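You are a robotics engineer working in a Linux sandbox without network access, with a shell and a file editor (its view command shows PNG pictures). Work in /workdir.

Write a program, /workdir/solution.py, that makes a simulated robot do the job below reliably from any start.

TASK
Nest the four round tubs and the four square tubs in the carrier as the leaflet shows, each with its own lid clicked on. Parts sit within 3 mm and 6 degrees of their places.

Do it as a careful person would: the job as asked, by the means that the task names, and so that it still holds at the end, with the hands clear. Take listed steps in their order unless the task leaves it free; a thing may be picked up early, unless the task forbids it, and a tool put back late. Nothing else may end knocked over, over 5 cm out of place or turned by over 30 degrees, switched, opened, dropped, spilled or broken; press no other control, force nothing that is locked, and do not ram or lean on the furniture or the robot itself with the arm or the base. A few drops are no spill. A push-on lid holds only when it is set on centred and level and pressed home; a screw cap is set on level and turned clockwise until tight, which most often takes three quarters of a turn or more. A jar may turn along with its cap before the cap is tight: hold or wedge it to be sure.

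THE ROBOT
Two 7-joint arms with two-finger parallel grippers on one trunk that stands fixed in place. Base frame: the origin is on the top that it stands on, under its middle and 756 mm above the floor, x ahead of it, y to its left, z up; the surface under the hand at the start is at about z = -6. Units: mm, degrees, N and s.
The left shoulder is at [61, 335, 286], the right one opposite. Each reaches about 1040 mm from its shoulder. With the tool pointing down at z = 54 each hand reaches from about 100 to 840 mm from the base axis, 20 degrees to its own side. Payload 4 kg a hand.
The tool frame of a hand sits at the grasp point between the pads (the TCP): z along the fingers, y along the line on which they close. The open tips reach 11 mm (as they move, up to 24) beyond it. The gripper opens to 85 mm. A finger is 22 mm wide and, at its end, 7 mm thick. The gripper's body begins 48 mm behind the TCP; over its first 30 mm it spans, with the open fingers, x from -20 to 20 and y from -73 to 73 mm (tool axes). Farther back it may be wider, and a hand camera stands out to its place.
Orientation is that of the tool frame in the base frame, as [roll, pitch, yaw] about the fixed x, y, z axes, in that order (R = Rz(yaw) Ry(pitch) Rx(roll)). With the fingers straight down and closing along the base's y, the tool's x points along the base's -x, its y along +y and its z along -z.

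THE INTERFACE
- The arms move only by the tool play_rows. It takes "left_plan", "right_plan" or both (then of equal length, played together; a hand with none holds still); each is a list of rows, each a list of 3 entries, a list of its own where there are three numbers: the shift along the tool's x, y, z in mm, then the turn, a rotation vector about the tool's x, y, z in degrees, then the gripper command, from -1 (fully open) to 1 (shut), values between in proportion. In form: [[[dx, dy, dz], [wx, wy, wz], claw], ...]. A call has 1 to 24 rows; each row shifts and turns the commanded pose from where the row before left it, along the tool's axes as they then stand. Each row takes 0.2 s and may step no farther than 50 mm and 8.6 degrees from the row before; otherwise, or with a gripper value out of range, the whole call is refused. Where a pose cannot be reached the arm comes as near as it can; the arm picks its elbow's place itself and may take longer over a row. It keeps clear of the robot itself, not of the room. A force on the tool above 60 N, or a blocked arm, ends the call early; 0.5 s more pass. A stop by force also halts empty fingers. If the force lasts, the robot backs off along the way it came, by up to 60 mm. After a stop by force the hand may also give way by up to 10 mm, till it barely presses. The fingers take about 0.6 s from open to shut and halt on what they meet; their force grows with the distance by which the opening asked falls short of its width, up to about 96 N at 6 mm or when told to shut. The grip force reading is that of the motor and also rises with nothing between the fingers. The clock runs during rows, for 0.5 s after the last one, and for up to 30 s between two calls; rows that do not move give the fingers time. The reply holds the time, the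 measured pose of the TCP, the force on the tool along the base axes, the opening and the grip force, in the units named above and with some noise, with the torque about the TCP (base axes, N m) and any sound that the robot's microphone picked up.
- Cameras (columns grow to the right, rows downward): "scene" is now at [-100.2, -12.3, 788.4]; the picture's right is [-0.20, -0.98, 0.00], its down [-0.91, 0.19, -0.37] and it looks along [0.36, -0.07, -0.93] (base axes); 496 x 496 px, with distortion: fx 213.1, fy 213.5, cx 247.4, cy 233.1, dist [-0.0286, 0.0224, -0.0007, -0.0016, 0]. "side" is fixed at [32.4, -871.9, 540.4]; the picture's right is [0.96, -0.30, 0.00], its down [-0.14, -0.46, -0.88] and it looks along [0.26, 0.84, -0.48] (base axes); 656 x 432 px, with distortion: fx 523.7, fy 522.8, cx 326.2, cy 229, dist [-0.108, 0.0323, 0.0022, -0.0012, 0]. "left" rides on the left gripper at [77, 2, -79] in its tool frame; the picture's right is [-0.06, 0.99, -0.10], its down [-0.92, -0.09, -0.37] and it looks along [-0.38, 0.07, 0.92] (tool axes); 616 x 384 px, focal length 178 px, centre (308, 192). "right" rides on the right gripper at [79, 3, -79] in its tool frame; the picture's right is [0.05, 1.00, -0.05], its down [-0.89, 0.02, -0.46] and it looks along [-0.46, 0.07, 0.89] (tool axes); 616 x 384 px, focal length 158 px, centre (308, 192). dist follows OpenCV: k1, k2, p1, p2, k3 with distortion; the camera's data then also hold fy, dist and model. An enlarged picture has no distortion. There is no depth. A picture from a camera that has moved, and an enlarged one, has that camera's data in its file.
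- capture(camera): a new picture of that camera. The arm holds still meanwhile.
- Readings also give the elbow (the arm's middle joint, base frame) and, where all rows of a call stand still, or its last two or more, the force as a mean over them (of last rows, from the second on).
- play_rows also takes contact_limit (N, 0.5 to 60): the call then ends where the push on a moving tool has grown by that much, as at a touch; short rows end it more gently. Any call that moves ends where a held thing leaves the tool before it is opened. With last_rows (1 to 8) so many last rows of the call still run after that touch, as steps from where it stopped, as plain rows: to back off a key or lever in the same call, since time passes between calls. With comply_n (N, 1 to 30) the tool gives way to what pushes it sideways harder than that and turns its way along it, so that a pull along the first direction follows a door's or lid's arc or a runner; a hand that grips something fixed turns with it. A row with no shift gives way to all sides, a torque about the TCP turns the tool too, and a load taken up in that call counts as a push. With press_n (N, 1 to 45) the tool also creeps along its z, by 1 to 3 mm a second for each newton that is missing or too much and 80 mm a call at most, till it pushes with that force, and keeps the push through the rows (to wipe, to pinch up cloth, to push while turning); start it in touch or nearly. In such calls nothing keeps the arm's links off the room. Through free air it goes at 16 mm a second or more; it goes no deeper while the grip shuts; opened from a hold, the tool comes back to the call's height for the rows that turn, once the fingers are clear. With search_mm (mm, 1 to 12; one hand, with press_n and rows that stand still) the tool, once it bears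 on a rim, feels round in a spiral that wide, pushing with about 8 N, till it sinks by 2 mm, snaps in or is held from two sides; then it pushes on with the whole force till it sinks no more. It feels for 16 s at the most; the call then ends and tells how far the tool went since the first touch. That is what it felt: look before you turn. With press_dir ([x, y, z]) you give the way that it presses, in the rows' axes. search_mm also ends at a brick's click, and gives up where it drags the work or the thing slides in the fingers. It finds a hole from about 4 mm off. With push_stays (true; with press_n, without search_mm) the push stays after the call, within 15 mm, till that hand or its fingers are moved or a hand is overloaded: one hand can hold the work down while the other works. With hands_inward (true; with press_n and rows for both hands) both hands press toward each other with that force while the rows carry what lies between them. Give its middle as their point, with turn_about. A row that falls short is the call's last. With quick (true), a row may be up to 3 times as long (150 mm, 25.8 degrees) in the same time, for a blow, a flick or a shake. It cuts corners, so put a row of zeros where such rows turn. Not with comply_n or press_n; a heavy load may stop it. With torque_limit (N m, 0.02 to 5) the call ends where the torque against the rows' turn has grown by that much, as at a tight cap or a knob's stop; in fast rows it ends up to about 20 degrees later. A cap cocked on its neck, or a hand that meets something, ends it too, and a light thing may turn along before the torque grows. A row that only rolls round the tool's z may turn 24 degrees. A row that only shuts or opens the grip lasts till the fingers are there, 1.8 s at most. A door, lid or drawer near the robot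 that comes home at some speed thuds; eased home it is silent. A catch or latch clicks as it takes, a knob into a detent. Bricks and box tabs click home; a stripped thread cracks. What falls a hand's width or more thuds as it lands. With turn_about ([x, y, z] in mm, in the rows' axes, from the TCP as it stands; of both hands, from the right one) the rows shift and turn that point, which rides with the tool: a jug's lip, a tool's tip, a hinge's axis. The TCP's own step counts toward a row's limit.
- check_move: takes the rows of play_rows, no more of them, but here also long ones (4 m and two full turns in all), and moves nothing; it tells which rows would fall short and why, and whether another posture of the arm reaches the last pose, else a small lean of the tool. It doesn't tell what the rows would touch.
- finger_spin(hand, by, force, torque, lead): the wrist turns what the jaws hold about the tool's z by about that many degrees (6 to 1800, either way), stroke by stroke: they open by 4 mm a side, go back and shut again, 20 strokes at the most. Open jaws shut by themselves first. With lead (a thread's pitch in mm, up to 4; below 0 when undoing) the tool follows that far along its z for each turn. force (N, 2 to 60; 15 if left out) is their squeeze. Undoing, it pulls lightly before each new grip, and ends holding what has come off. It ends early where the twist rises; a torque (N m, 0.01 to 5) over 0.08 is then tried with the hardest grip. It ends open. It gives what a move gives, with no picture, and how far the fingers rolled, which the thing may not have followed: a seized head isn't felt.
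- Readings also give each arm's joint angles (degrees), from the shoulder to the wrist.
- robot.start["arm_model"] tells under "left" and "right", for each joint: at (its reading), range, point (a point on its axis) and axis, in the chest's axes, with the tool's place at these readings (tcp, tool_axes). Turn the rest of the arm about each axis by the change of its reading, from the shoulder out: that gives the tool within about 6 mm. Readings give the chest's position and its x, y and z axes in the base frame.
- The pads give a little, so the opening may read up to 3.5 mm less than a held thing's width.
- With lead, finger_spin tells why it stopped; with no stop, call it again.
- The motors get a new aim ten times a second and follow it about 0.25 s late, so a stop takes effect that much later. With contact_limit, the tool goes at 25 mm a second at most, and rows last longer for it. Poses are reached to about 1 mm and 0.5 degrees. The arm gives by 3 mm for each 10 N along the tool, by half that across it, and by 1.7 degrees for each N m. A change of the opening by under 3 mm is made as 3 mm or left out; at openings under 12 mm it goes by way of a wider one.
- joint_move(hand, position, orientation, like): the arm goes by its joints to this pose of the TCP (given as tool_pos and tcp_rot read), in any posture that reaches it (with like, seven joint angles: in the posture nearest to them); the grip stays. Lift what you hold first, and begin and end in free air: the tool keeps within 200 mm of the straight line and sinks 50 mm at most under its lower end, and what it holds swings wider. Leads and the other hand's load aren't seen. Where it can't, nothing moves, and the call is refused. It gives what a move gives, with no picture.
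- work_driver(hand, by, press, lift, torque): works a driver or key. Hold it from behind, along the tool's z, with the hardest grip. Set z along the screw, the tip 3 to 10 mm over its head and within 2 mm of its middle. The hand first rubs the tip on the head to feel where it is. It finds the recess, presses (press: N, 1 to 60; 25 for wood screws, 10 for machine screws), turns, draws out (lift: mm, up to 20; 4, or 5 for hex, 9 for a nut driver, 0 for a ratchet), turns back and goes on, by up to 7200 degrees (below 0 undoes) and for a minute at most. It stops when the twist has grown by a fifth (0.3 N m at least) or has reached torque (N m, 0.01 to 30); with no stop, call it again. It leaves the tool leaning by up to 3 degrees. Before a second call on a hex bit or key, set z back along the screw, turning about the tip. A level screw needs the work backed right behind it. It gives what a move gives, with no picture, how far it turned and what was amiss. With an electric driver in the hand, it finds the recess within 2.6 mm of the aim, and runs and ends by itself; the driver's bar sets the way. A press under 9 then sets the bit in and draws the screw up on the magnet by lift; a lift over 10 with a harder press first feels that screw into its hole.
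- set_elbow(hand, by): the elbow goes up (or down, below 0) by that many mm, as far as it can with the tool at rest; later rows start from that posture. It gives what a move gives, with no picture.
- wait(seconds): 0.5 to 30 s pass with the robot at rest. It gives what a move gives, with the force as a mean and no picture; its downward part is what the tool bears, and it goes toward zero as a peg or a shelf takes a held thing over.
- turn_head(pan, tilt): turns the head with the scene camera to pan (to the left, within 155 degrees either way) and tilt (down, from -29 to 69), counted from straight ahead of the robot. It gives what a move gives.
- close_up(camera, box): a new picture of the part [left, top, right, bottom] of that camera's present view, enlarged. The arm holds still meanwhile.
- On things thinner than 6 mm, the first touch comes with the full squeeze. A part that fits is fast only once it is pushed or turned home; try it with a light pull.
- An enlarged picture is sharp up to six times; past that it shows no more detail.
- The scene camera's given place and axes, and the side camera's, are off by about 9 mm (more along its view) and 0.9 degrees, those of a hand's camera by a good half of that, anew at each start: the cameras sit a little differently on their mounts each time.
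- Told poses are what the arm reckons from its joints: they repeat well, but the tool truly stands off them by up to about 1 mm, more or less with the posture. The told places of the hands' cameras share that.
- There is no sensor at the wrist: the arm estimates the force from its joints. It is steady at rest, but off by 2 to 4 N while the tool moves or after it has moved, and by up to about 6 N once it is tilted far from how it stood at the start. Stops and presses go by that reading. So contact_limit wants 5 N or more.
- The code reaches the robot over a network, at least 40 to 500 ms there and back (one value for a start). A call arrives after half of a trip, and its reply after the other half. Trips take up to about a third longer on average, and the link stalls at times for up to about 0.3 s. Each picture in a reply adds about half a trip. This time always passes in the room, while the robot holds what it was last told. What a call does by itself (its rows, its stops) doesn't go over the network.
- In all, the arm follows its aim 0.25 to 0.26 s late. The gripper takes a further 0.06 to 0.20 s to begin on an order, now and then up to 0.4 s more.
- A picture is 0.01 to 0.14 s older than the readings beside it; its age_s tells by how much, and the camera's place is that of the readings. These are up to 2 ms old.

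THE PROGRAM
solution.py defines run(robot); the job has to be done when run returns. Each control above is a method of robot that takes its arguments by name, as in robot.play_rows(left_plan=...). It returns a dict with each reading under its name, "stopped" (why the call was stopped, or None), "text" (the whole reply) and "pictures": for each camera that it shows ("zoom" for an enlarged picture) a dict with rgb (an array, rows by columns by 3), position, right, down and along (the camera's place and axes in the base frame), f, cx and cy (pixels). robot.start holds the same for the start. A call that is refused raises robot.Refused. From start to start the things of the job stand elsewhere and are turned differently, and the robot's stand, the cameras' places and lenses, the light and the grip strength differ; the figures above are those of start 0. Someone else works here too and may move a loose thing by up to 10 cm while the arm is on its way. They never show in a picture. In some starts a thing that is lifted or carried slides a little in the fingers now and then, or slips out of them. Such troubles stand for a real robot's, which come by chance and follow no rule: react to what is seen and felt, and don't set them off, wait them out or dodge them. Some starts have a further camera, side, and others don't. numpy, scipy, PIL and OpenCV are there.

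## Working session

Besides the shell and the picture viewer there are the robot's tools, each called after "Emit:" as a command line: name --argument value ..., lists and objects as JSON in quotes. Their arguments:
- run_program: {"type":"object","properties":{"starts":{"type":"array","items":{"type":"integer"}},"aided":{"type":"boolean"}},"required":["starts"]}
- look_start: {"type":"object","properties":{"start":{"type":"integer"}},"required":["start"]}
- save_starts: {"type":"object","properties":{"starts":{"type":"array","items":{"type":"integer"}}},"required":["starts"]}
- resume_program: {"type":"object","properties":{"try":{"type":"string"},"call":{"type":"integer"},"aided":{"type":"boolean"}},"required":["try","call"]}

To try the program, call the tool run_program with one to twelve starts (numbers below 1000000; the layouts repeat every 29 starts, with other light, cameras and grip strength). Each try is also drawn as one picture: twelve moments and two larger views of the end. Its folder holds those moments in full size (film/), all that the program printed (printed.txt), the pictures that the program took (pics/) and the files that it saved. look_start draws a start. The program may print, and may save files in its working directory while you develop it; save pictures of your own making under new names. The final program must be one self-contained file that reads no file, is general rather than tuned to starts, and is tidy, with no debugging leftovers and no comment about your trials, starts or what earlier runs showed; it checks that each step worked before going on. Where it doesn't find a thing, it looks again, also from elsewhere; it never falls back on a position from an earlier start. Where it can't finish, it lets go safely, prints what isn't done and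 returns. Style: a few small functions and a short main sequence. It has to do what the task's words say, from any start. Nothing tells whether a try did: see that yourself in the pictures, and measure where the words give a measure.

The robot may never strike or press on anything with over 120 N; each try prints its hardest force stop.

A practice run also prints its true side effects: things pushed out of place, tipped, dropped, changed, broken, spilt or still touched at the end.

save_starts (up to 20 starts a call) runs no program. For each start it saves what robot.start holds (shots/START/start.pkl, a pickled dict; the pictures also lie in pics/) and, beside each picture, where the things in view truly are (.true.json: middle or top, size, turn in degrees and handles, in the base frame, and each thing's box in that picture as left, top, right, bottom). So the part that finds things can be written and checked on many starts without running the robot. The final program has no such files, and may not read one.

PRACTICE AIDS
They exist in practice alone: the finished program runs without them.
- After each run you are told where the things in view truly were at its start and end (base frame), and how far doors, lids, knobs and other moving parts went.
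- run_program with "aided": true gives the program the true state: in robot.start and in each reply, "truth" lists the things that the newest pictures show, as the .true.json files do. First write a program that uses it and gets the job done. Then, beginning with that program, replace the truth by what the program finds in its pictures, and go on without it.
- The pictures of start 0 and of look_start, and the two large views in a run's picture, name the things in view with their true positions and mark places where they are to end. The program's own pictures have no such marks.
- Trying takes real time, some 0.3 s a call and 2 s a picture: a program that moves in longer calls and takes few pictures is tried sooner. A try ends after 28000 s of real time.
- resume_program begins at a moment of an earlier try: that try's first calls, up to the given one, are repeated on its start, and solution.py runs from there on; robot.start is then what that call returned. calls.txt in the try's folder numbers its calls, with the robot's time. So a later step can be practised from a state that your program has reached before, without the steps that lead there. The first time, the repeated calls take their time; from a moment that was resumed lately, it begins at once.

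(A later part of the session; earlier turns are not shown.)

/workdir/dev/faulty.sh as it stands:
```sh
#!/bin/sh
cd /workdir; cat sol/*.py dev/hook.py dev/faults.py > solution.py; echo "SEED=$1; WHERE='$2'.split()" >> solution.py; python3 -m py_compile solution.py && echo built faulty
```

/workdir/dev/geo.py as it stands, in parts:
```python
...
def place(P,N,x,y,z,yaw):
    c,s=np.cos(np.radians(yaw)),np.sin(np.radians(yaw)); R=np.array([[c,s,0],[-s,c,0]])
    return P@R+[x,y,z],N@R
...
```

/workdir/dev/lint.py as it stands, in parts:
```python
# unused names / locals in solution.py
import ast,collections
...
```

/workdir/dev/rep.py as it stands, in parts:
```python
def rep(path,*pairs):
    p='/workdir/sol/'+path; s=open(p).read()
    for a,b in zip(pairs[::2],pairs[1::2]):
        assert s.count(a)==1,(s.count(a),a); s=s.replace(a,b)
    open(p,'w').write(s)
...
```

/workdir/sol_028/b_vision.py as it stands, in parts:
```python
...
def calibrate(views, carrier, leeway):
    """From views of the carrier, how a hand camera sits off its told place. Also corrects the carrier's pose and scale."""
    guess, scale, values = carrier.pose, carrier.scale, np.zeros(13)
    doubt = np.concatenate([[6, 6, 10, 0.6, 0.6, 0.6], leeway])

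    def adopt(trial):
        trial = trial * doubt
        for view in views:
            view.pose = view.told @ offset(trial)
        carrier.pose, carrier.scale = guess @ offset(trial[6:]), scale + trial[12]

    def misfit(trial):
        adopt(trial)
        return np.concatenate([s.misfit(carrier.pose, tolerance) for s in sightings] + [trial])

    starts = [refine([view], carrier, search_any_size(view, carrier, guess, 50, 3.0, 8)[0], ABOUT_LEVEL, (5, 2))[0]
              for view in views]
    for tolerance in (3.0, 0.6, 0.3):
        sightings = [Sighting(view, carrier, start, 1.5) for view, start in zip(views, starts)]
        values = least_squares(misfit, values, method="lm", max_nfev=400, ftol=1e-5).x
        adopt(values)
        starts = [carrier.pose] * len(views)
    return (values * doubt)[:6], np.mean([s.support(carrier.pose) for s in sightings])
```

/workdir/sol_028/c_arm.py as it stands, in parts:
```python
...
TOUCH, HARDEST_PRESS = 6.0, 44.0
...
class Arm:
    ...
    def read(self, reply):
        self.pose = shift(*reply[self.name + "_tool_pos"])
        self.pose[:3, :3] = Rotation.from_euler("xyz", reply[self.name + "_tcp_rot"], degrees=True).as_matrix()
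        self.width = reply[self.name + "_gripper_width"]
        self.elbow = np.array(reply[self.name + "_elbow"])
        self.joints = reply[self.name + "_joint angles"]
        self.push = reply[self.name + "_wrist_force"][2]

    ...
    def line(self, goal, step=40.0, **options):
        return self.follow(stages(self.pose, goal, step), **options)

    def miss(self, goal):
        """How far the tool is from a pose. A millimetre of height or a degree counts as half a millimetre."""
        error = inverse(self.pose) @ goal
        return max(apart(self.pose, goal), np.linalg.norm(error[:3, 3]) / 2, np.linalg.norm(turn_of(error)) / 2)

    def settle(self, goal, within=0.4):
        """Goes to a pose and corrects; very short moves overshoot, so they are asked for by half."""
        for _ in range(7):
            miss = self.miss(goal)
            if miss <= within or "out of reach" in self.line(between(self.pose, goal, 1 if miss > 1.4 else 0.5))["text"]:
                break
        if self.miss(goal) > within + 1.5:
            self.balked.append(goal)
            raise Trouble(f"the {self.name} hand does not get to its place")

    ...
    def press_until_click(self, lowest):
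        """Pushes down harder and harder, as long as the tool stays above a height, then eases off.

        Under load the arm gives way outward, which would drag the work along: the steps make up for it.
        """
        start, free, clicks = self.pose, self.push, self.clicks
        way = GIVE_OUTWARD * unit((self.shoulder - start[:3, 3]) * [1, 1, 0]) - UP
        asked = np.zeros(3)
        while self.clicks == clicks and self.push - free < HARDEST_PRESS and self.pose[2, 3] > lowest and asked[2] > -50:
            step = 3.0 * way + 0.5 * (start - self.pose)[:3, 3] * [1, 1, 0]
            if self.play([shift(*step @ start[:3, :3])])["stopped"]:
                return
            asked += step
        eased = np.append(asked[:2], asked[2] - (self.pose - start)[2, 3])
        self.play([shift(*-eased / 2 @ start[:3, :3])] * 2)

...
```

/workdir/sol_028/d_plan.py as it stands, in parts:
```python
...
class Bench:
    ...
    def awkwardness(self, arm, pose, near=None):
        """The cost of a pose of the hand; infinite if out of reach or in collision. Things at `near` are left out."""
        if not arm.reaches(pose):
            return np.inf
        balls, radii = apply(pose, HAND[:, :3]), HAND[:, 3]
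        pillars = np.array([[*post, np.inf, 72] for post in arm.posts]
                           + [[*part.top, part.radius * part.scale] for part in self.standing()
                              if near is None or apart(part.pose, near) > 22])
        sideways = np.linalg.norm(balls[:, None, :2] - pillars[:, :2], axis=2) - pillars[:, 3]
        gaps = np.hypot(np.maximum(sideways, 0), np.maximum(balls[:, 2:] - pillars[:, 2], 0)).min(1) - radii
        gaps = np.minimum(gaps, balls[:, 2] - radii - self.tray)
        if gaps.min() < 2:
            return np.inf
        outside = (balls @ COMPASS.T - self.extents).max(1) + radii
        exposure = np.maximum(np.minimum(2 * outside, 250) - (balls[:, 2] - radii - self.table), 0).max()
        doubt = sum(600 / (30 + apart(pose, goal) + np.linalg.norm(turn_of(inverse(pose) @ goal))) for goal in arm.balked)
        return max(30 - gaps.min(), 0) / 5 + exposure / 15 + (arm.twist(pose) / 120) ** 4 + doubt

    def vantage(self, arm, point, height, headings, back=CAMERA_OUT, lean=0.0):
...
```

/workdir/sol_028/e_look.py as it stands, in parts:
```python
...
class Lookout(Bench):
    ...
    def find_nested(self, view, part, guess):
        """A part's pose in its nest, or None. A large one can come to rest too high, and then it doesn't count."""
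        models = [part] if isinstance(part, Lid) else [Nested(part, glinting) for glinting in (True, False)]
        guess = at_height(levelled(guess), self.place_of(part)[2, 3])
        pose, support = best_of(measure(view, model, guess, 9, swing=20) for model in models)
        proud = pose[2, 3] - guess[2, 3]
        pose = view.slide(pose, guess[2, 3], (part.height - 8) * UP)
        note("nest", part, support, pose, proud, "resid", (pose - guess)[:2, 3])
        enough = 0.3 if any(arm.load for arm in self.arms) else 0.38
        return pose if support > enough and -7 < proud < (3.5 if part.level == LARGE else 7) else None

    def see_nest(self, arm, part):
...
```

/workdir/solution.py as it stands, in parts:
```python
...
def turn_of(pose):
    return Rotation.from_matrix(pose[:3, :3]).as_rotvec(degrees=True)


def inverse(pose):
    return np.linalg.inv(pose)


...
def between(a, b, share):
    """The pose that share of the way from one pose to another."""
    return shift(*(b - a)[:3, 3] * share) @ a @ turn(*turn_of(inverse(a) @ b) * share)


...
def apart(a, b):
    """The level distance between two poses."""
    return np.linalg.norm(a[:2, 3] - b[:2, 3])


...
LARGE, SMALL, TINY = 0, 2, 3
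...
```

```bash
cd /workdir && PYTHONPATH=dev python3 - <<'E'
from rep import *
rep('b_vision.py','''    """From views of the carrier, how a hand camera sits off its told place. Also corrects the carrier's pose and scale."""''','''    """From views of the carrier, how a hand camera sits off its told place. Corrects the carrier's pose and scale."""''')
rep('c_arm.py','''            miss = self.miss(goal)
            if miss <= within or "out of reach" in self.line(between(self.pose, goal, 1 if miss > 1.4 else 0.5))["text"]:
                break
''','''            share = 1.0 if self.miss(goal) > 1.4 else 0.5
            if self.miss(goal) <= within or "out of reach" in self.line(between(self.pose, goal, share))["text"]:
                break
''','''        while self.clicks == clicks and self.push - free < HARDEST_PRESS and self.pose[2, 3] > lowest and asked[2] > -50:
''','''        while (self.clicks == clicks and self.push - free < HARDEST_PRESS
               and self.pose[2, 3] > lowest and asked[2] > -50):
''')
rep('d_plan.py','''        doubt = sum(600 / (30 + apart(pose, goal) + np.linalg.norm(turn_of(inverse(pose) @ goal))) for goal in arm.balked)
''','''        doubt = sum(600 / (30 + apart(pose, goal) + np.linalg.norm(turn_of(inverse(pose) @ goal)))
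                    for goal in arm.balked)
''')
rep('e_look.py','''A large one can come to rest too high, and then it doesn't count."""''','''A large one doesn't count if it rests too high or too low."""''',
'''        return pose if support > enough and -7 < proud < (3.5 if part.level == LARGE else 7) else None
''','''        lowest, highest = (-3.0, 3.5) if part.level == LARGE else (-7.0, 7.0)
        return pose if support > enough and lowest < proud < highest else None
''')
E
cat > dev/build.sh <<'E'
#!/bin/sh
# dev build: with recorder and notes. "final": without.
cd /workdir
python3 - "$1" <<'P'
import glob,sys,re
src='\n\n\n'.join(open(f).read().strip('\n') for f in sorted(glob.glob('sol/*.py')))+'\n'
src=re.sub(r'(?m)^ *note\(.*\n','',src) if sys.argv[1]=='final' else src+open('dev/hook.py').read()
open('solution.py','w').write(src)
P
python3 -m py_compile solution.py && wc -l solution.py
E
dev/build.sh final; python3 dev/lint.py; awk 'length>120 {print FNR": "length}' solution.py; dev/build.sh
```

```text
1569 solution.py
unused local search score
unused local search score
unused arg contours eye
unused arg is_held_at width
unused arg bite_at lean
1648 solution.py
```

Emit:
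run_program --starts '[100,101,102,103,104,105,106,107,108,109,110,111]' --aided false

```text
start 100: the program ran to its end; ended at 1256 s after 960 calls; force stops 0; side effects: none; picture: runs/029_start100/film.png
truly, at the start (base frame, mm): tub carrier middle [340.0, -91.0, 6.0], turned -5.0 degrees; tiny round tub middle [161.0, -461.0, 29.0], turned -66.0 degrees; small round tub middle [241.0, 184.0, 39.0], turned 141.0 degrees; medium round tub middle [353.0, 159.0, 48.0], turned -66.0 degrees; large round tub middle [436.0, 133.0, 57.0], turned -175.0 degrees; tiny square tub middle [281.0, -503.0, 29.0], turned -36.0 degrees; small square tub middle [181.0, -267.0, 39.0], turned -13.0 degrees; medium square tub middle [290.0, -254.0, 48.0], turned 84.0 degrees; large square tub middle [391.0, -306.0, 57.0], turned 135.0 degrees; tiny round lid middle [367.0, 383.0, 27.0], turned 165.0 degrees; small round lid middle [254.0, 263.0, 27.0], turned 162.0 degrees; medium round lid middle [353.0, 297.0, 27.0], turned 148.0 degrees; large round lid middle [384.0, -433.0, 27.0], turned -98.0 degrees; tiny square lid middle [270.0, 365.0, 27.0], turned 127.0 degrees; small square lid middle [172.0, -379.0, 27.0], turned 131.0 degrees; medium square lid middle [283.0, -378.0, 27.0], turned 80.0 degrees
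truly, at the end (base frame, mm): tub carrier middle [340.0, -91.0, 6.0], turned -5.0 degrees; tiny round tub middle [287.0, -87.0, 20.0], turned -141.0 degrees; small round tub middle [288.0, -87.0, 27.0], turned 75.0 degrees; medium round tub middle [287.0, -88.0, 33.0], turned -72.0 degrees; large round tub middle [286.0, -87.0, 39.0], turned 179.0 degrees; tiny square tub middle [391.0, -96.0, 20.0], turned -95.0 degrees; small square tub middle [392.0, -95.0, 27.0], turned -5.0 degrees; medium square tub middle [393.0, -96.0, 33.0], turned 84.0 degrees; large square tub middle [393.0, -95.0, 39.0], turned 85.0 degrees; tiny round lid middle [287.0, -87.0, 36.0], turned -157.0 degrees; small round lid middle [288.0, -87.0, 51.0], turned 110.0 degrees; medium round lid middle [287.0, -88.0, 67.0], turned 82.0 degrees; large round lid middle [286.0, -87.0, 82.0], turned -89.0 degrees; tiny square lid middle [391.0, -96.0, 36.0], turned -6.0 degrees; small square lid middle [392.0, -95.0, 51.0], turned 174.0 degrees; medium square lid middle [393.0, -96.0, 67.0], turned 84.0 degrees
! 895 l ['line', 'rise'] ['stopped in row 3 (left hand): the held thing left the tool; the commanded pose is now the measured one']
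large square lid: it slipped out of the fingers
real 1657 cpu 69 pics 178

start 101: the program ran to its end; ended at 1282 s after 992 calls; force stops 0; side effects: none; picture: runs/029_start101/film.png
truly, at the start (base frame, mm): tub carrier middle [284.0, 139.0, 11.0], turned -23.0 degrees; tiny round tub middle [359.0, 11.0, 32.0], turned -112.0 degrees; small round tub middle [202.0, -172.0, 41.0], turned 179.0 degrees; medium round tub middle [339.0, -178.0, 50.0], turned -52.0 degrees; large round tub middle [433.0, -176.0, 59.0], turned -150.0 degrees; tiny square tub middle [397.0, 374.0, 32.0], turned -109.0 degrees; small square tub middle [325.0, 589.0, 41.0], turned -83.0 degrees; medium square tub middle [412.0, 573.0, 50.0], turned -69.0 degrees; large square tub middle [538.0, 543.0, 59.0], turned 31.0 degrees; tiny round lid middle [338.0, 398.0, 30.0], turned -117.0 degrees; small round lid middle [203.0, -100.0, 30.0], turned -4.0 degrees; medium round lid middle [398.0, 455.0, 30.0], turned 140.0 degrees; large round lid middle [525.0, 405.0, 30.0], turned -101.0 degrees; tiny square lid middle [236.0, -19.0, 30.0], turned -22.0 degrees; small square lid middle [319.0, 503.0, 30.0], turned -41.0 degrees; medium square lid middle [302.0, -74.0, 30.0], turned -95.0 degrees
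truly, at the end (base frame, mm): tub carrier middle [284.0, 139.0, 11.0], turned -23.0 degrees; tiny round tub middle [234.0, 160.0, 25.0], turned -50.0 degrees; small round tub middle [234.0, 160.0, 31.0], turned -143.0 degrees; medium round tub middle [235.0, 161.0, 37.0], turned 17.0 degrees; large round tub middle [234.0, 161.0, 44.0], turned -112.0 degrees; tiny square tub middle [332.0, 118.0, 25.0], turned -113.0 degrees; small square tub middle [333.0, 118.0, 31.0], turned -113.0 degrees; medium square tub middle [333.0, 119.0, 37.0], turned -113.0 degrees; large square tub middle [333.0, 119.0, 44.0], turned -22.0 degrees; tiny round lid middle [234.0, 160.0, 40.0], turned -142.0 degrees; small round lid middle [234.0, 160.0, 56.0], turned 62.0 degrees; medium round lid middle [235.0, 161.0, 71.0], turned 140.0 degrees; large round lid middle [234.0, 161.0, 86.0], turned -108.0 degrees; tiny square lid middle [332.0, 118.0, 40.0], turned -23.0 degrees; small square lid middle [333.0, 118.0, 56.0], turned -113.0 degrees; medium square lid middle [333.0, 119.0, 71.0], turned -23.0 degrees
! 642 l ['travel', 'go'] ['stopped in row 13 (left hand): the held thing left the tool; the commanded pose is now the measured one']
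small square lid: it slipped out of the fingers
medium square lid: it does not go over the rim
real 1710 cpu 86 pics 195

start 102: the program ran to its end; ended at 1452 s after 963 calls; force stops 0; side effects: none; picture: runs/029_start102/film.png
truly, at the start (base frame, mm): tub carrier middle [278.0, 247.0, 5.0], turned 150.0 degrees; tiny round tub middle [291.0, -164.0, 26.0], turned -145.0 degrees; small round tub middle [185.0, 482.0, 36.0], turned 144.0 degrees; medium round tub middle [267.0, 500.0, 46.0], turned -116.0 degrees; large round tub middle [375.0, 492.0, 56.0], turned 6.0 degrees; tiny square tub middle [281.0, 675.0, 26.0], turned 123.0 degrees; small square tub middle [225.0, 39.0, 36.0], turned 95.0 degrees; medium square tub middle [304.0, 27.0, 46.0], turned 90.0 degrees; large square tub middle [400.0, 21.0, 56.0], turned 179.0 degrees; tiny round lid middle [220.0, -127.0, 24.0], turned -173.0 degrees; small round lid middle [173.0, 574.0, 24.0], turned 58.0 degrees; medium round lid middle [261.0, 599.0, 24.0], turned -8.0 degrees; large round lid middle [354.0, 630.0, 24.0], turned 139.0 degrees; tiny square lid middle [159.0, 661.0, 24.0], turned 84.0 degrees; small square lid middle [192.0, -63.0, 24.0], turned 16.0 degrees; medium square lid middle [301.0, -79.0, 24.0], turned 90.0 degrees
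truly, at the end (base frame, mm): tub carrier middle [278.0, 247.0, 5.0], turned 149.0 degrees; tiny round tub middle [328.0, 216.0, 20.0], turned 156.0 degrees; small round tub middle [328.0, 217.0, 27.0], turned 111.0 degrees; medium round tub middle [327.0, 216.0, 34.0], turned -163.0 degrees; large round tub middle [329.0, 216.0, 41.0], turned -40.0 degrees; tiny square tub middle [229.0, 276.0, 20.0], turned 59.0 degrees; small square tub middle [228.0, 276.0, 27.0], turned 59.0 degrees; medium square tub middle [228.0, 277.0, 34.0], turned 59.0 degrees; large square tub middle [228.0, 277.0, 41.0], turned 149.0 degrees; tiny round lid middle [328.0, 216.0, 37.0], turned -138.0 degrees; small round lid middle [328.0, 217.0, 54.0], turned -19.0 degrees; medium round lid middle [327.0, 216.0, 71.0], turned -87.0 degrees; large round lid middle [329.0, 216.0, 88.0], turned 25.0 degrees; tiny square lid middle [229.0, 276.0, 37.0], turned -31.0 degrees; small square lid middle [228.0, 276.0, 54.0], turned -31.0 degrees; medium square lid middle [228.0, 277.0, 71.0], turned 149.0 degrees
medium round tub: it is not where it was
! 906 l ['line', 'rise'] ['stopped in row 4 (left hand): the held thing left the tool; the commanded pose is now the measured one']
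large round lid: it slipped out of the fingers
real 1836 cpu 69 pics 179

start 103: the program ran to its end; ended at 1046 s after 805 calls; force stops 0; side effects: none; picture: runs/029_start103/film.png
truly, at the start (base frame, mm): tub carrier middle [320.0, -2.0, 11.0], turned 99.0 degrees; tiny round tub middle [260.0, 383.0, 32.0], turned 11.0 degrees; small round tub middle [275.0, 192.0, 42.0], turned 44.0 degrees; medium round tub middle [352.0, 217.0, 51.0], turned -141.0 degrees; large round tub middle [455.0, 230.0, 60.0], turned -175.0 degrees; tiny square tub middle [382.0, -431.0, 32.0], turned 108.0 degrees; small square tub middle [241.0, -239.0, 42.0], turned -123.0 degrees; medium square tub middle [365.0, -235.0, 51.0], turned -56.0 degrees; large square tub middle [461.0, -218.0, 60.0], turned 102.0 degrees; tiny round lid middle [356.0, 385.0, 30.0], turned 54.0 degrees; small round lid middle [257.0, -325.0, 30.0], turned 102.0 degrees; medium round lid middle [344.0, 312.0, 30.0], turned 10.0 degrees; large round lid middle [453.0, -366.0, 30.0], turned 47.0 degrees; tiny square lid middle [272.0, -427.0, 30.0], turned 27.0 degrees; small square lid middle [267.0, 279.0, 30.0], turned 10.0 degrees; medium square lid middle [349.0, -338.0, 30.0], turned 163.0 degrees
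truly, at the end (base frame, mm): tub carrier middle [320.0, -2.0, 11.0], turned 99.0 degrees; tiny round tub middle [328.0, -57.0, 26.0], turned 6.0 degrees; small round tub middle [328.0, -57.0, 32.0], turned 7.0 degrees; medium round tub middle [328.0, -58.0, 39.0], turned -177.0 degrees; large round tub middle [329.0, -57.0, 45.0], turned 148.0 degrees; tiny square tub middle [312.0, 52.0, 26.0], turned -171.0 degrees; small square tub middle [312.0, 52.0, 32.0], turned -172.0 degrees; medium square tub middle [312.0, 53.0, 39.0], turned -81.0 degrees; large square tub middle [312.0, 52.0, 45.0], turned 99.0 degrees; tiny round lid middle [328.0, -57.0, 42.0], turned -25.0 degrees; small round lid middle [328.0, -57.0, 58.0], turned 125.0 degrees; medium round lid middle [328.0, -58.0, 73.0], turned -41.0 degrees; large round lid middle [329.0, -57.0, 89.0], turned 55.0 degrees; tiny square lid middle [312.0, 52.0, 42.0], turned 9.0 degrees; small square lid middle [312.0, 52.0, 58.0], turned 8.0 degrees; medium square lid middle [312.0, 53.0, 73.0], turned -81.0 degrees
real 1366 cpu 62 pics 161

start 104: the program ran to its end; ended at 1361 s after 1023 calls; force stops 0; side effects: none; picture: runs/029_start104/film.png
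truly, at the start (base frame, mm): tub carrier middle [296.0, 215.0, 5.0], turned -28.0 degrees; tiny round tub middle [374.0, -168.0, 28.0], turned 103.0 degrees; small round tub middle [379.0, 39.0, 38.0], turned 164.0 degrees; medium round tub middle [290.0, 14.0, 47.0], turned 8.0 degrees; large round tub middle [167.0, 9.0, 56.0], turned 26.0 degrees; tiny square tub middle [386.0, 539.0, 28.0], turned 1.0 degrees; small square tub middle [483.0, 333.0, 38.0], turned 160.0 degrees; medium square tub middle [380.0, 351.0, 47.0], turned -92.0 degrees; large square tub middle [273.0, 399.0, 56.0], turned -107.0 degrees; tiny round lid middle [293.0, -147.0, 26.0], turned 51.0 degrees; small round lid middle [460.0, 421.0, 26.0], turned -30.0 degrees; medium round lid middle [393.0, 467.0, 26.0], turned 117.0 degrees; large round lid middle [287.0, 514.0, 26.0], turned -97.0 degrees; tiny square lid middle [496.0, 523.0, 26.0], turned 143.0 degrees; small square lid middle [404.0, -49.0, 26.0], turned 117.0 degrees; medium square lid middle [289.0, -76.0, 26.0], turned -93.0 degrees
truly, at the end (base frame, mm): tub carrier middle [296.0, 215.0, 5.0], turned -28.0 degrees; tiny round tub middle [248.0, 241.0, 19.0], turned 147.0 degrees; small round tub middle [249.0, 239.0, 25.0], turned -118.0 degrees; medium round tub middle [248.0, 241.0, 31.0], turned 71.0 degrees; large round tub middle [248.0, 241.0, 38.0], turned 73.0 degrees; tiny square tub middle [345.0, 189.0, 19.0], turned -27.0 degrees; small square tub middle [343.0, 190.0, 25.0], turned 63.0 degrees; medium square tub middle [344.0, 190.0, 31.0], turned -117.0 degrees; large square tub middle [344.0, 190.0, 38.0], turned -117.0 degrees; tiny round lid middle [248.0, 241.0, 35.0], turned 131.0 degrees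; small round lid middle [249.0, 239.0, 50.0], turned -12.0 degrees; medium round lid middle [248.0, 241.0, 65.0], turned 89.0 degrees; large round lid middle [248.0, 241.0, 81.0], turned -154.0 degrees; tiny square lid middle [345.0, 189.0, 35.0], turned 153.0 degrees; small square lid middle [343.0, 190.0, 50.0], turned 153.0 degrees; medium square lid middle [344.0, 190.0, 65.0], turned -117.0 degrees
medium square lid: it does not go over the rim
! 729 r ['line', 'lower'] ['stopped in row 4 (right hand): the held thing left the tool; the commanded pose is now the measured one']
medium square lid: it slipped out of the fingers
real 1786 cpu 75 pics 182

start 105: the program ran to its end; ended at 1160 s after 957 calls; force stops 0; side effects: none; picture: runs/029_start105/film.png
truly, at the start (base frame, mm): tub carrier middle [374.0, 220.0, 4.0], turned 76.0 degrees; tiny round tub middle [217.0, -11.0, 27.0], turned 164.0 degrees; small round tub middle [193.0, -167.0, 37.0], turned -146.0 degrees; medium round tub middle [273.0, -201.0, 46.0], turned 176.0 degrees; large round tub middle [368.0, -214.0, 55.0], turned -46.0 degrees; tiny square tub middle [413.0, 388.0, 27.0], turned -98.0 degrees; small square tub middle [370.0, 597.0, 37.0], turned -134.0 degrees; medium square tub middle [448.0, 561.0, 46.0], turned -131.0 degrees; large square tub middle [544.0, 523.0, 55.0], turned -140.0 degrees; tiny round lid middle [343.0, -10.0, 25.0], turned -147.0 degrees; small round lid middle [199.0, -71.0, 25.0], turned -8.0 degrees; medium round lid middle [422.0, 465.0, 25.0], turned 32.0 degrees; large round lid middle [428.0, -78.0, 25.0], turned -44.0 degrees; tiny square lid middle [311.0, 419.0, 25.0], turned 49.0 degrees; small square lid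 middle [330.0, 526.0, 25.0], turned -118.0 degrees; medium square lid middle [321.0, -91.0, 25.0], turned 58.0 degrees
truly, at the end (base frame, mm): tub carrier middle [375.0, 220.0, 4.0], turned 76.0 degrees; tiny round tub middle [360.0, 166.0, 19.0], turned 148.0 degrees; small round tub middle [360.0, 165.0, 25.0], turned -162.0 degrees; medium round tub middle [360.0, 166.0, 32.0], turned -154.0 degrees; large round tub middle [361.0, 166.0, 38.0], turned -1.0 degrees; tiny square tub middle [387.0, 274.0, 19.0], turned -104.0 degrees; small square tub middle [388.0, 274.0, 25.0], turned -14.0 degrees; medium square tub middle [389.0, 275.0, 32.0], turned -104.0 degrees; large square tub middle [388.0, 274.0, 38.0], turned 166.0 degrees; tiny round lid middle [360.0, 166.0, 35.0], turned -135.0 degrees; small round lid middle [360.0, 165.0, 51.0], turned -13.0 degrees; medium round lid middle [360.0, 166.0, 67.0], turned -13.0 degrees; large round lid middle [361.0, 166.0, 83.0], turned -29.0 degrees; tiny square lid middle [387.0, 274.0, 35.0], turned 76.0 degrees; small square lid middle [388.0, 274.0, 51.0], turned 167.0 degrees; medium square lid middle [389.0, 275.0, 67.0], turned 76.0 degrees
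real 1492 cpu 63 pics 162

start 106: the program ran to its end; ended at 1363 s after 888 calls; force stops 0; side effects: none; picture: runs/029_start106/film.png
truly, at the start (base frame, mm): tub carrier middle [374.0, -15.0, 7.0], turned -40.0 degrees; tiny round tub middle [330.0, -451.0, 28.0], turned -47.0 degrees; small round tub middle [433.0, -261.0, 38.0], turned -7.0 degrees; medium round tub middle [356.0, -239.0, 47.0], turned -161.0 degrees; large round tub middle [253.0, -276.0, 57.0], turned -41.0 degrees; tiny square tub middle [291.0, 388.0, 28.0], turned -153.0 degrees; small square tub middle [399.0, 216.0, 38.0], turned 100.0 degrees; medium square tub middle [303.0, 206.0, 47.0], turned 10.0 degrees; large square tub middle [208.0, 193.0, 57.0], turned -81.0 degrees; tiny round lid middle [436.0, -439.0, 26.0], turned -117.0 degrees; small round lid middle [460.0, -326.0, 26.0], turned 101.0 degrees; medium round lid middle [364.0, -365.0, 26.0], turned -90.0 degrees; large round lid middle [260.0, -378.0, 26.0], turned 3.0 degrees; tiny square lid middle [371.0, 381.0, 26.0], turned 109.0 degrees; small square lid middle [394.0, 294.0, 26.0], turned -58.0 degrees; medium square lid middle [302.0, 309.0, 26.0], turned -96.0 degrees
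truly, at the end (base frame, mm): tub carrier middle [304.0, 7.0, 7.0], turned -39.0 degrees; tiny round tub middle [260.0, 43.0, 21.0], turned 49.0 degrees; small round tub middle [260.0, 43.0, 28.0], turned 101.0 degrees; medium round tub middle [260.0, 43.0, 35.0], turned -156.0 degrees; large round tub middle [259.0, 44.0, 42.0], turned -19.0 degrees; tiny square tub middle [350.0, -30.0, 22.0], turned 141.0 degrees; small square tub middle [348.0, -31.0, 28.0], turned 140.0 degrees; medium square tub middle [347.0, -31.0, 35.0], turned -40.0 degrees; large square tub middle [348.0, -30.0, 42.0], turned -130.0 degrees; tiny round lid middle [260.0, 43.0, 38.0], turned -39.0 degrees; small round lid middle [260.0, 43.0, 55.0], turned 167.0 degrees; medium round lid middle [260.0, 43.0, 71.0], turned -24.0 degrees; large round lid middle [259.0, 44.0, 88.0], turned 39.0 degrees; tiny square lid middle [350.0, -30.0, 38.0], turned 140.0 degrees; small square lid middle [348.0, -31.0, 55.0], turned -40.0 degrees; medium square lid middle [347.0, -31.0, 72.0], turned -130.0 degrees
calibration: the carrier is not where it was
real 1759 cpu 72 pics 175

start 107: the program ran to its end; ended at 1497 s after 1000 calls; force stops 0; side effects: none; picture: runs/029_start107/film.png
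truly, at the start (base frame, mm): tub carrier middle [255.0, 332.0, 8.0], turned -179.0 degrees; tiny round tub middle [200.0, 736.0, 32.0], turned -111.0 degrees; small round tub middle [96.0, 530.0, 42.0], turned 44.0 degrees; medium round tub middle [232.0, 532.0, 52.0], turned -40.0 degrees; large round tub middle [334.0, 553.0, 62.0], turned 17.0 degrees; tiny square tub middle [262.0, -140.0, 32.0], turned -92.0 degrees; small square tub middle [197.0, 29.0, 42.0], turned 178.0 degrees; medium square tub middle [312.0, 48.0, 52.0], turned 93.0 degrees; large square tub middle [417.0, 71.0, 62.0], turned -180.0 degrees; tiny round lid middle [117.0, 704.0, 30.0], turned -68.0 degrees; small round lid middle [99.0, 619.0, 30.0], turned -38.0 degrees; medium round lid middle [319.0, -55.0, 30.0], turned -121.0 degrees; large round lid middle [424.0, -34.0, 30.0], turned 37.0 degrees; tiny square lid middle [373.0, -117.0, 30.0], turned 162.0 degrees; small square lid middle [223.0, -48.0, 30.0], turned -160.0 degrees; medium square lid middle [189.0, 657.0, 30.0], turned -119.0 degrees
truly, at the end (base frame, mm): tub carrier middle [255.0, 332.0, 8.0], turned -179.0 degrees; tiny round tub middle [313.0, 332.0, 24.0], turned -98.0 degrees; small round tub middle [312.0, 332.0, 31.0], turned -50.0 degrees; medium round tub middle [314.0, 332.0, 38.0], turned -55.0 degrees; large round tub middle [313.0, 332.0, 44.0], turned 18.0 degrees; tiny square tub middle [198.0, 331.0, 24.0], turned -90.0 degrees; small square tub middle [197.0, 330.0, 31.0], turned 90.0 degrees; medium square tub middle [196.0, 331.0, 38.0], turned 0.0 degrees; large square tub middle [197.0, 332.0, 44.0], turned 90.0 degrees; tiny round lid middle [313.0, 332.0, 41.0], turned -113.0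 degrees; small round lid middle [312.0, 332.0, 58.0], turned -160.0 degrees; medium round lid middle [314.0, 332.0, 75.0], turned -17.0 degrees; large round lid middle [313.0, 332.0, 92.0], turned 154.0 degrees; tiny square lid middle [198.0, 331.0, 41.0], turned 89.0 degrees; small square lid middle [197.0, 330.0, 58.0], turned 180.0 degrees; medium square lid middle [196.0, 331.0, 75.0], turned 0.0 degrees
medium square tub: it is not where it was
real 1818 cpu 74 pics 178

start 108: the program ran to its end; ended at 1496 s after 984 calls; force stops 0; side effects: none; picture: runs/029_start108/film.png
truly, at the start (base frame, mm): tub carrier middle [214.0, -195.0, 12.0], turned -8.0 degrees; tiny round tub middle [321.0, -555.0, 33.0], turned -90.0 degrees; small round tub middle [256.0, 93.0, 43.0], turned -34.0 degrees; medium round tub middle [340.0, 41.0, 53.0], turned 134.0 degrees; large round tub middle [427.0, 75.0, 63.0], turned 62.0 degrees; tiny square tub middle [387.0, 273.0, 33.0], turned 170.0 degrees; small square tub middle [210.0, -352.0, 43.0], turned 86.0 degrees; medium square tub middle [298.0, -379.0, 53.0], turned 79.0 degrees; large square tub middle [396.0, -375.0, 63.0], turned 86.0 degrees; tiny round lid middle [287.0, 264.0, 31.0], turned 76.0 degrees; small round lid middle [194.0, -438.0, 31.0], turned 102.0 degrees; medium round lid middle [352.0, 187.0, 31.0], turned -26.0 degrees; large round lid middle [390.0, -479.0, 31.0], turned 18.0 degrees; tiny square lid middle [205.0, -547.0, 31.0], turned -14.0 degrees; small square lid middle [269.0, 171.0, 31.0], turned -92.0 degrees; medium square lid middle [288.0, -479.0, 31.0], turned 84.0 degrees
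truly, at the end (base frame, mm): tub carrier middle [214.0, -195.0, 12.0], turned -8.0 degrees; tiny round tub middle [156.0, -186.0, 27.0], turned -84.0 degrees; small round tub middle [156.0, -186.0, 34.0], turned -10.0 degrees; medium round tub middle [156.0, -187.0, 41.0], turned 158.0 degrees; large round tub middle [157.0, -186.0, 47.0], turned 40.0 degrees; tiny square tub middle [272.0, -203.0, 27.0], turned 172.0 degrees; small square tub middle [272.0, -202.0, 34.0], turned 82.0 degrees; medium square tub middle [273.0, -203.0, 41.0], turned 82.0 degrees; large square tub middle [272.0, -202.0, 47.0], turned 81.0 degrees; tiny round lid middle [156.0, -186.0, 44.0], turned 156.0 degrees; small round lid middle [156.0, -186.0, 61.0], turned -130.0 degrees; medium round lid middle [156.0, -187.0, 77.0], turned -64.0 degrees; large round lid middle [157.0, -186.0, 94.0], turned 22.0 degrees; tiny square lid middle [272.0, -203.0, 44.0], turned -8.0 degrees; small square lid middle [272.0, -202.0, 61.0], turned 172.0 degrees; medium square lid middle [273.0, -203.0, 77.0], turned 82.0 degrees
! 545 l ['line', 'lower'] ['stopped in row 7 (left hand): the held thing left the tool; the commanded pose is now the measured one']
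tiny round lid: it slipped out of the fingers
real 1854 cpu 84 pics 187

start 109: the program ran to its end; ended at 1206 s after 835 calls; force stops 0; side effects: none; picture: runs/029_start109/film.png
truly, at the start (base frame, mm): tub carrier middle [338.0, 202.0, 10.0], turned 32.0 degrees; tiny round tub middle [376.0, 658.0, 32.0], turned -15.0 degrees; small round tub middle [261.0, 427.0, 42.0], turned -151.0 degrees; medium round tub middle [263.0, -14.0, 51.0], turned 1.0 degrees; large round tub middle [450.0, 410.0, 60.0], turned 40.0 degrees; tiny square tub middle [259.0, -239.0, 32.0], turned 151.0 degrees; small square tub middle [154.0, -43.0, 42.0], turned 58.0 degrees; medium square tub middle [357.0, 449.0, 51.0], turned -30.0 degrees; large square tub middle [365.0, -56.0, 60.0], turned -38.0 degrees; tiny round lid middle [251.0, 648.0, 30.0], turned -90.0 degrees; small round lid middle [180.0, -119.0, 30.0], turned 68.0 degrees; medium round lid middle [356.0, 545.0, 30.0], turned 174.0 degrees; large round lid middle [385.0, -164.0, 30.0], turned 37.0 degrees; tiny square lid middle [154.0, -199.0, 30.0], turned 107.0 degrees; small square lid middle [275.0, 519.0, 30.0], turned -83.0 degrees; medium square lid middle [269.0, -134.0, 30.0], turned 22.0 degrees
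truly, at the end (base frame, mm): tub carrier middle [338.0, 202.0, 10.0], turned 32.0 degrees; tiny round tub middle [290.0, 172.0, 24.0], turned -105.0 degrees; small round tub middle [290.0, 172.0, 30.0], turned -164.0 degrees; medium round tub middle [291.0, 172.0, 37.0], turned -13.0 degrees; large round tub middle [291.0, 172.0, 43.0], turned -3.0 degrees; tiny square tub middle [382.0, 230.0, 24.0], turned -148.0 degrees; small square tub middle [382.0, 230.0, 30.0], turned 122.0 degrees; medium square tub middle [383.0, 230.0, 37.0], turned -59.0 degrees; large square tub middle [383.0, 231.0, 43.0], turned -58.0 degrees; tiny round lid middle [290.0, 172.0, 40.0], turned -59.0 degrees; small round lid middle [290.0, 172.0, 55.0], turned 101.0 degrees; medium round lid middle [291.0, 172.0, 71.0], turned 111.0 degrees; large round lid middle [291.0, 172.0, 86.0], turned 72.0 degrees; tiny square lid middle [382.0, 230.0, 40.0], turned 122.0 degrees; small square lid middle [382.0, 230.0, 55.0], turned -58.0 degrees; medium square lid middle [383.0, 230.0, 71.0], turned 31.0 degrees
real 1505 cpu 62 pics 159

start 110: the program ran to its end; ended at 1562 s after 945 calls; force stops 0; side effects: none; picture: runs/029_start110/film.png
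truly, at the start (base frame, mm): tub carrier middle [260.0, 27.0, 6.0], turned -85.0 degrees; tiny round tub middle [325.0, 433.0, 27.0], turned 2.0 degrees; small round tub middle [205.0, 217.0, 37.0], turned 141.0 degrees; medium round tub middle [314.0, 216.0, 46.0], turned 164.0 degrees; large round tub middle [399.0, 266.0, 55.0], turned -91.0 degrees; tiny square tub middle [265.0, -379.0, 27.0], turned -168.0 degrees; small square tub middle [248.0, -180.0, 37.0], turned -176.0 degrees; medium square tub middle [333.0, -189.0, 46.0], turned 86.0 degrees; large square tub middle [444.0, -185.0, 55.0], turned 82.0 degrees; tiny round lid middle [323.0, -402.0, 25.0], turned 70.0 degrees; small round lid middle [209.0, 306.0, 25.0], turned 156.0 degrees; medium round lid middle [318.0, -320.0, 25.0], turned -53.0 degrees; large round lid middle [396.0, 366.0, 25.0], turned 71.0 degrees; tiny square lid middle [189.0, 407.0, 25.0], turned -173.0 degrees; small square lid middle [230.0, -294.0, 25.0], turned 174.0 degrees; medium square lid middle [293.0, 350.0, 25.0], turned -78.0 degrees
truly, at the end (base frame, mm): tub carrier middle [168.0, 8.0, 6.0], turned -83.0 degrees; tiny round tub middle [160.0, 64.0, 21.0], turned -5.0 degrees; small round tub middle [159.0, 63.0, 27.0], turned -180.0 degrees; medium round tub middle [159.0, 64.0, 34.0], turned 111.0 degrees; large round tub middle [160.0, 63.0, 40.0], turned -173.0 degrees; tiny square tub middle [175.0, -47.0, 21.0], turned -170.0 degrees; small square tub middle [174.0, -48.0, 27.0], turned -81.0 degrees; medium square tub middle [175.0, -48.0, 34.0], turned -172.0 degrees; large square tub middle [174.0, -48.0, 40.0], turned -172.0 degrees; tiny round lid middle [160.0, 64.0, 37.0], turned 131.0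 degrees; small round lid middle [159.0, 63.0, 53.0], turned -105.0 degrees; medium round lid middle [159.0, 64.0, 69.0], turned -80.0 degrees; large round lid middle [160.0, 63.0, 85.0], turned 19.0 degrees; tiny square lid middle [175.0, -47.0, 37.0], turned -171.0 degrees; small square lid middle [174.0, -48.0, 53.0], turned -171.0 degrees; medium square lid middle [175.0, -48.0, 69.0], turned -82.0 degrees
calibration: the carrier is not felt where it was seen
real 1857 cpu 69 pics 183

start 111: the program ran to its end; ended at 1320 s after 962 calls; force stops 0; side effects: none; picture: runs/029_start111/film.png
truly, at the start (base frame, mm): tub carrier middle [331.0, 71.0, 6.0], turned -159.0 degrees; tiny round tub middle [217.0, 251.0, 27.0], turned 161.0 degrees; small round tub middle [164.0, -421.0, 37.0], turned -14.0 degrees; medium round tub middle [275.0, -388.0, 47.0], turned 136.0 degrees; large round tub middle [411.0, 422.0, 57.0], turned -136.0 degrees; tiny square tub middle [274.0, -181.0, 27.0], turned -124.0 degrees; small square tub middle [186.0, 435.0, 37.0], turned -162.0 degrees; medium square tub middle [286.0, 449.0, 47.0], turned -166.0 degrees; large square tub middle [377.0, -384.0, 57.0], turned -170.0 degrees; tiny round lid middle [325.0, 234.0, 24.0], turned -30.0 degrees; small round lid middle [202.0, 324.0, 24.0], turned -137.0 degrees; medium round lid middle [281.0, -296.0, 24.0], turned 19.0 degrees; large round lid middle [404.0, -259.0, 24.0], turned -86.0 degrees; tiny square lid middle [197.0, -220.0, 24.0], turned 26.0 degrees; small square lid middle [174.0, -306.0, 24.0], turned -33.0 degrees; medium square lid middle [298.0, 328.0, 24.0], turned 76.0 degrees
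truly, at the end (base frame, mm): tub carrier middle [331.0, 71.0, 6.0], turned -159.0 degrees; tiny round tub middle [386.0, 92.0, 21.0], turned 112.0 degrees; small round tub middle [387.0, 93.0, 28.0], turned -97.0 degrees; medium round tub middle [387.0, 92.0, 35.0], turned -142.0 degrees; large round tub middle [387.0, 92.0, 42.0], turned 169.0 degrees; tiny square tub middle [275.0, 51.0, 21.0], turned 113.0 degrees; small square tub middle [275.0, 52.0, 28.0], turned -157.0 degrees; medium square tub middle [275.0, 51.0, 35.0], turned 112.0 degrees; large square tub middle [275.0, 50.0, 42.0], turned -158.0 degrees; tiny round lid middle [386.0, 92.0, 38.0], turned -39.0 degrees; small round lid middle [387.0, 93.0, 55.0], turned -115.0 degrees; medium round lid middle [387.0, 92.0, 72.0], turned 55.0 degrees; large round lid middle [387.0, 92.0, 89.0], turned -50.0 degrees; tiny square lid middle [275.0, 51.0, 38.0], turned 113.0 degrees; small square lid middle [275.0, 52.0, 55.0], turned -67.0 degrees; medium square lid middle [275.0, 51.0, 72.0], turned 22.0 degrees
! 843 l ['travel', 'go'] ['stopped in row 11 (left hand): the held thing left the tool; the commanded pose is now the measured one']
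large square lid: it slipped out of the fingers
real 1616 cpu 73 pics 183
```

```bash
cd /workdir; cp -r sol sol_029; cat > dev/meas.py <<'E'
# stdin lines: start cx cy cz yaw  zLargeLid  then 8 tubs x y (round tiny..large, square tiny..large)
import sys,numpy as np
for l in sys.stdin:
    v=[float(x) for x in l.split()]
    if not v: continue
    s,cx,cy,cz,yaw,zl=v[:6]; sc=(zl-cz)/81.45; d=np.array([np.cos(np.radians(yaw)),np.sin(np.radians(yaw))]); P=np.array(v[6:]).reshape(8,2)-[cx,cy]
    e=P-np.outer([-1]*4+[1]*4,d)*58*sc
    print(int(s),'scale %.3f'%sc,np.round(np.hypot(*e.T),1),'max %.1f'%np.hypot(*e.T).max())
E
python3 dev/meas.py <<'E'
100 340 -91 6 -5 82 287 -87 288 -87 287 -88 286 -87 391 -96 392 -95 393 -96 393 -95
101 284 139 11 -23 86 234 160 234 160 235 161 234 161 332 118 333 118 333 119 333 119
102 278 247 5 149 88 328 216 328 217 327 216 329 216 229 276 228 276 228 277 228 277
103 320 -2 11 99 89 328 -57 328 -57 328 -58 329 -57 312 52 312 52 312 53 312 52
104 296 215 5 -28 81 248 241 249 239 248 241 248 241 345 189 343 190 344 190 344 190
105 375 220 4 76 83 360 166 360 165 360 166 361 166 387 274 388 274 389 275 388 274
106 304 7 7 -39 88 260 43 260 43 260 43 259 44 350 -30 348 -31 347 -31 348 -30
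107 255 332 8 -179 92 313 332 312 332 314 332 313 332 198 331 197 330 196 331 197 332
108 214 -195 12 -8 94 156 -186 156 -186 156 -187 157 -186 272 -203 272 -202 273 -203 272 -202
109 338 202 10 32 86 290 172 290 172 291 172 291 172 382 230 382 230 383 230 383 231
110 168 8 6 -83 85 160 64 159 63 159 64 160 63 175 -47 174 -48 175 -48 174 -48
111 331 71 6 -159 89 386 92 387 93 387 92 387 92 275 51 275 52 275 51 275 50
E
for d in runs/029_*; do echo $d snaps $(grep -c 'heard: snap' $d/moves.txt) $(grep 'nest large square lid' $d/moves.txt | tail -1 | cut -d' ' -f2,7-10); done; cat dev/pics.py
```

```text
100 scale 0.933 [1.2 2.  1.9 0.7 2.9 2.  1.  1.2] max 2.9
101 scale 0.921 [0.8 0.8 1.1 1.4 1.2 0.2 0.9 0.9] max 1.4
102 scale 1.019 [0.9 0.8 1.8 0.7 2.2 1.6 0.8 0.8] max 2.2
103 scale 0.958 [0.7 0.7 1.3 0.3 1.1 1.1 0.7 1.1] max 1.3
104 scale 0.933 [0.6 1.6 0.6 0.6 1.4 0.9 0.5 0.5] max 1.6
105 scale 0.970 [1.5 1.5 1.5 0.7 1.7 0.8 0.6 0.8] max 1.7
106 scale 0.994 [0.9 0.9 0.9 0.7 1.4 1.9 2.5 1.1] max 2.5
107 scale 1.031 [2.1 3.  1.3 2.1 2.8 2.  0.8 2.1] max 3.0
108 scale 1.007 [0.9 0.9 0.2 1.2 0.2 1.1 1.2 1.1] max 1.2
109 scale 0.933 [2.5 2.5 1.7 1.7 2.  2.  1.1 1. ] max 2.5
110 scale 0.970 [1.2 2.3 2.2 1.4 0.8 0.9 0.2 0.9] max 2.3
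111 scale 1.019 [0.3 1.2 0.8 0.8 1.4 2.3 1.4 0.8] max 2.3
runs/029_start100 snaps 8 959 0.65 0.62 resid [-0.2,0.5]
runs/029_start101 snaps 8 944 0.74 -0.04 resid [-0.2,0.1]
runs/029_start102 snaps 8 891 0.73 -0.34 resid [0.6,-0.3]
runs/029_start103 snaps 8 804 0.78 -0.35 resid [0.2,-0.0]
runs/029_start104 snaps 8 954 0.74 0.61 resid [-0.3,-0.2]
runs/029_start105 snaps 8 915 0.75 0.42 resid [-0.7,-0.4]
runs/029_start106 snaps 8 812 0.76 -0.34 resid [-0.3,0.3]
runs/029_start107 snaps 8 999 0.73 0.99 resid [-0.1,-0.4]
runs/029_start108 snaps 8 917 0.72 0.50 resid [-0.8,0.5]
runs/029_start109 snaps 8 834 0.72 -0.25 resid [-0.3,-0.2]
runs/029_start110 snaps 8 885 0.68 -0.12 resid [0.0,-0.1]
runs/029_start111 snaps 8 921 0.66 0.34 resid [-0.4,-0.3]
import sys; sys.path.insert(0,'/workdir/dev')
from common import *
# pics.py cols scale run:call,call ...
ims=[]
for a in sys.argv[3:]:
    run,cs=a.split(':'); S=pickle.load(open(f'/workdir/runs/{run}/shots.pkl','rb'))
    for c in cs.split(','):
        q=min(S,key=lambda q:abs(q['call']-int(c))); im=cv2.imdecode(q['png'],1); im=np.clip(im*min(2,130/im.mean()),0,255).astype(np.uint8)
        im=cv2.resize(im,None,fx=float(sys.argv[2]),fy=float(sys.argv[2]),interpolation=cv2.INTER_AREA); cv2.putText(im,f"{run[9:]}:{q['call']}",(4,16),0,.55,(255,0,0),2); ims.append(im)
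save('a.png',mosaic(ims,int(sys.argv[1])))
```

```bash
cd /workdir && cat > dev/endpics.py <<'E'
import sys,glob,cv2,numpy as np
ims=[]
for d in sorted(glob.glob(f'/workdir/runs/{sys.argv[1]}_*')):
    f=sorted(glob.glob(d+'/pics/*zoom.png')+glob.glob(d+'/film/*zoom.png'),key=lambda p:int(p.split('/')[-1].split('_')[0]))[-1]
    im=cv2.resize(cv2.imread(f),(400,250),interpolation=cv2.INTER_AREA); cv2.putText(im,d.split('start')[-1],(5,20),0,.6,(0,255,255),2); ims.append(im)
while len(ims)%4: ims.append(0*ims[0])
cv2.imwrite('/workdir/view/ends.png',np.vstack([np.hstack(ims[i:i+4]) for i in range(0,len(ims),4)]))
E
python3 dev/endpics.py 029
```

```text
(no output)
```

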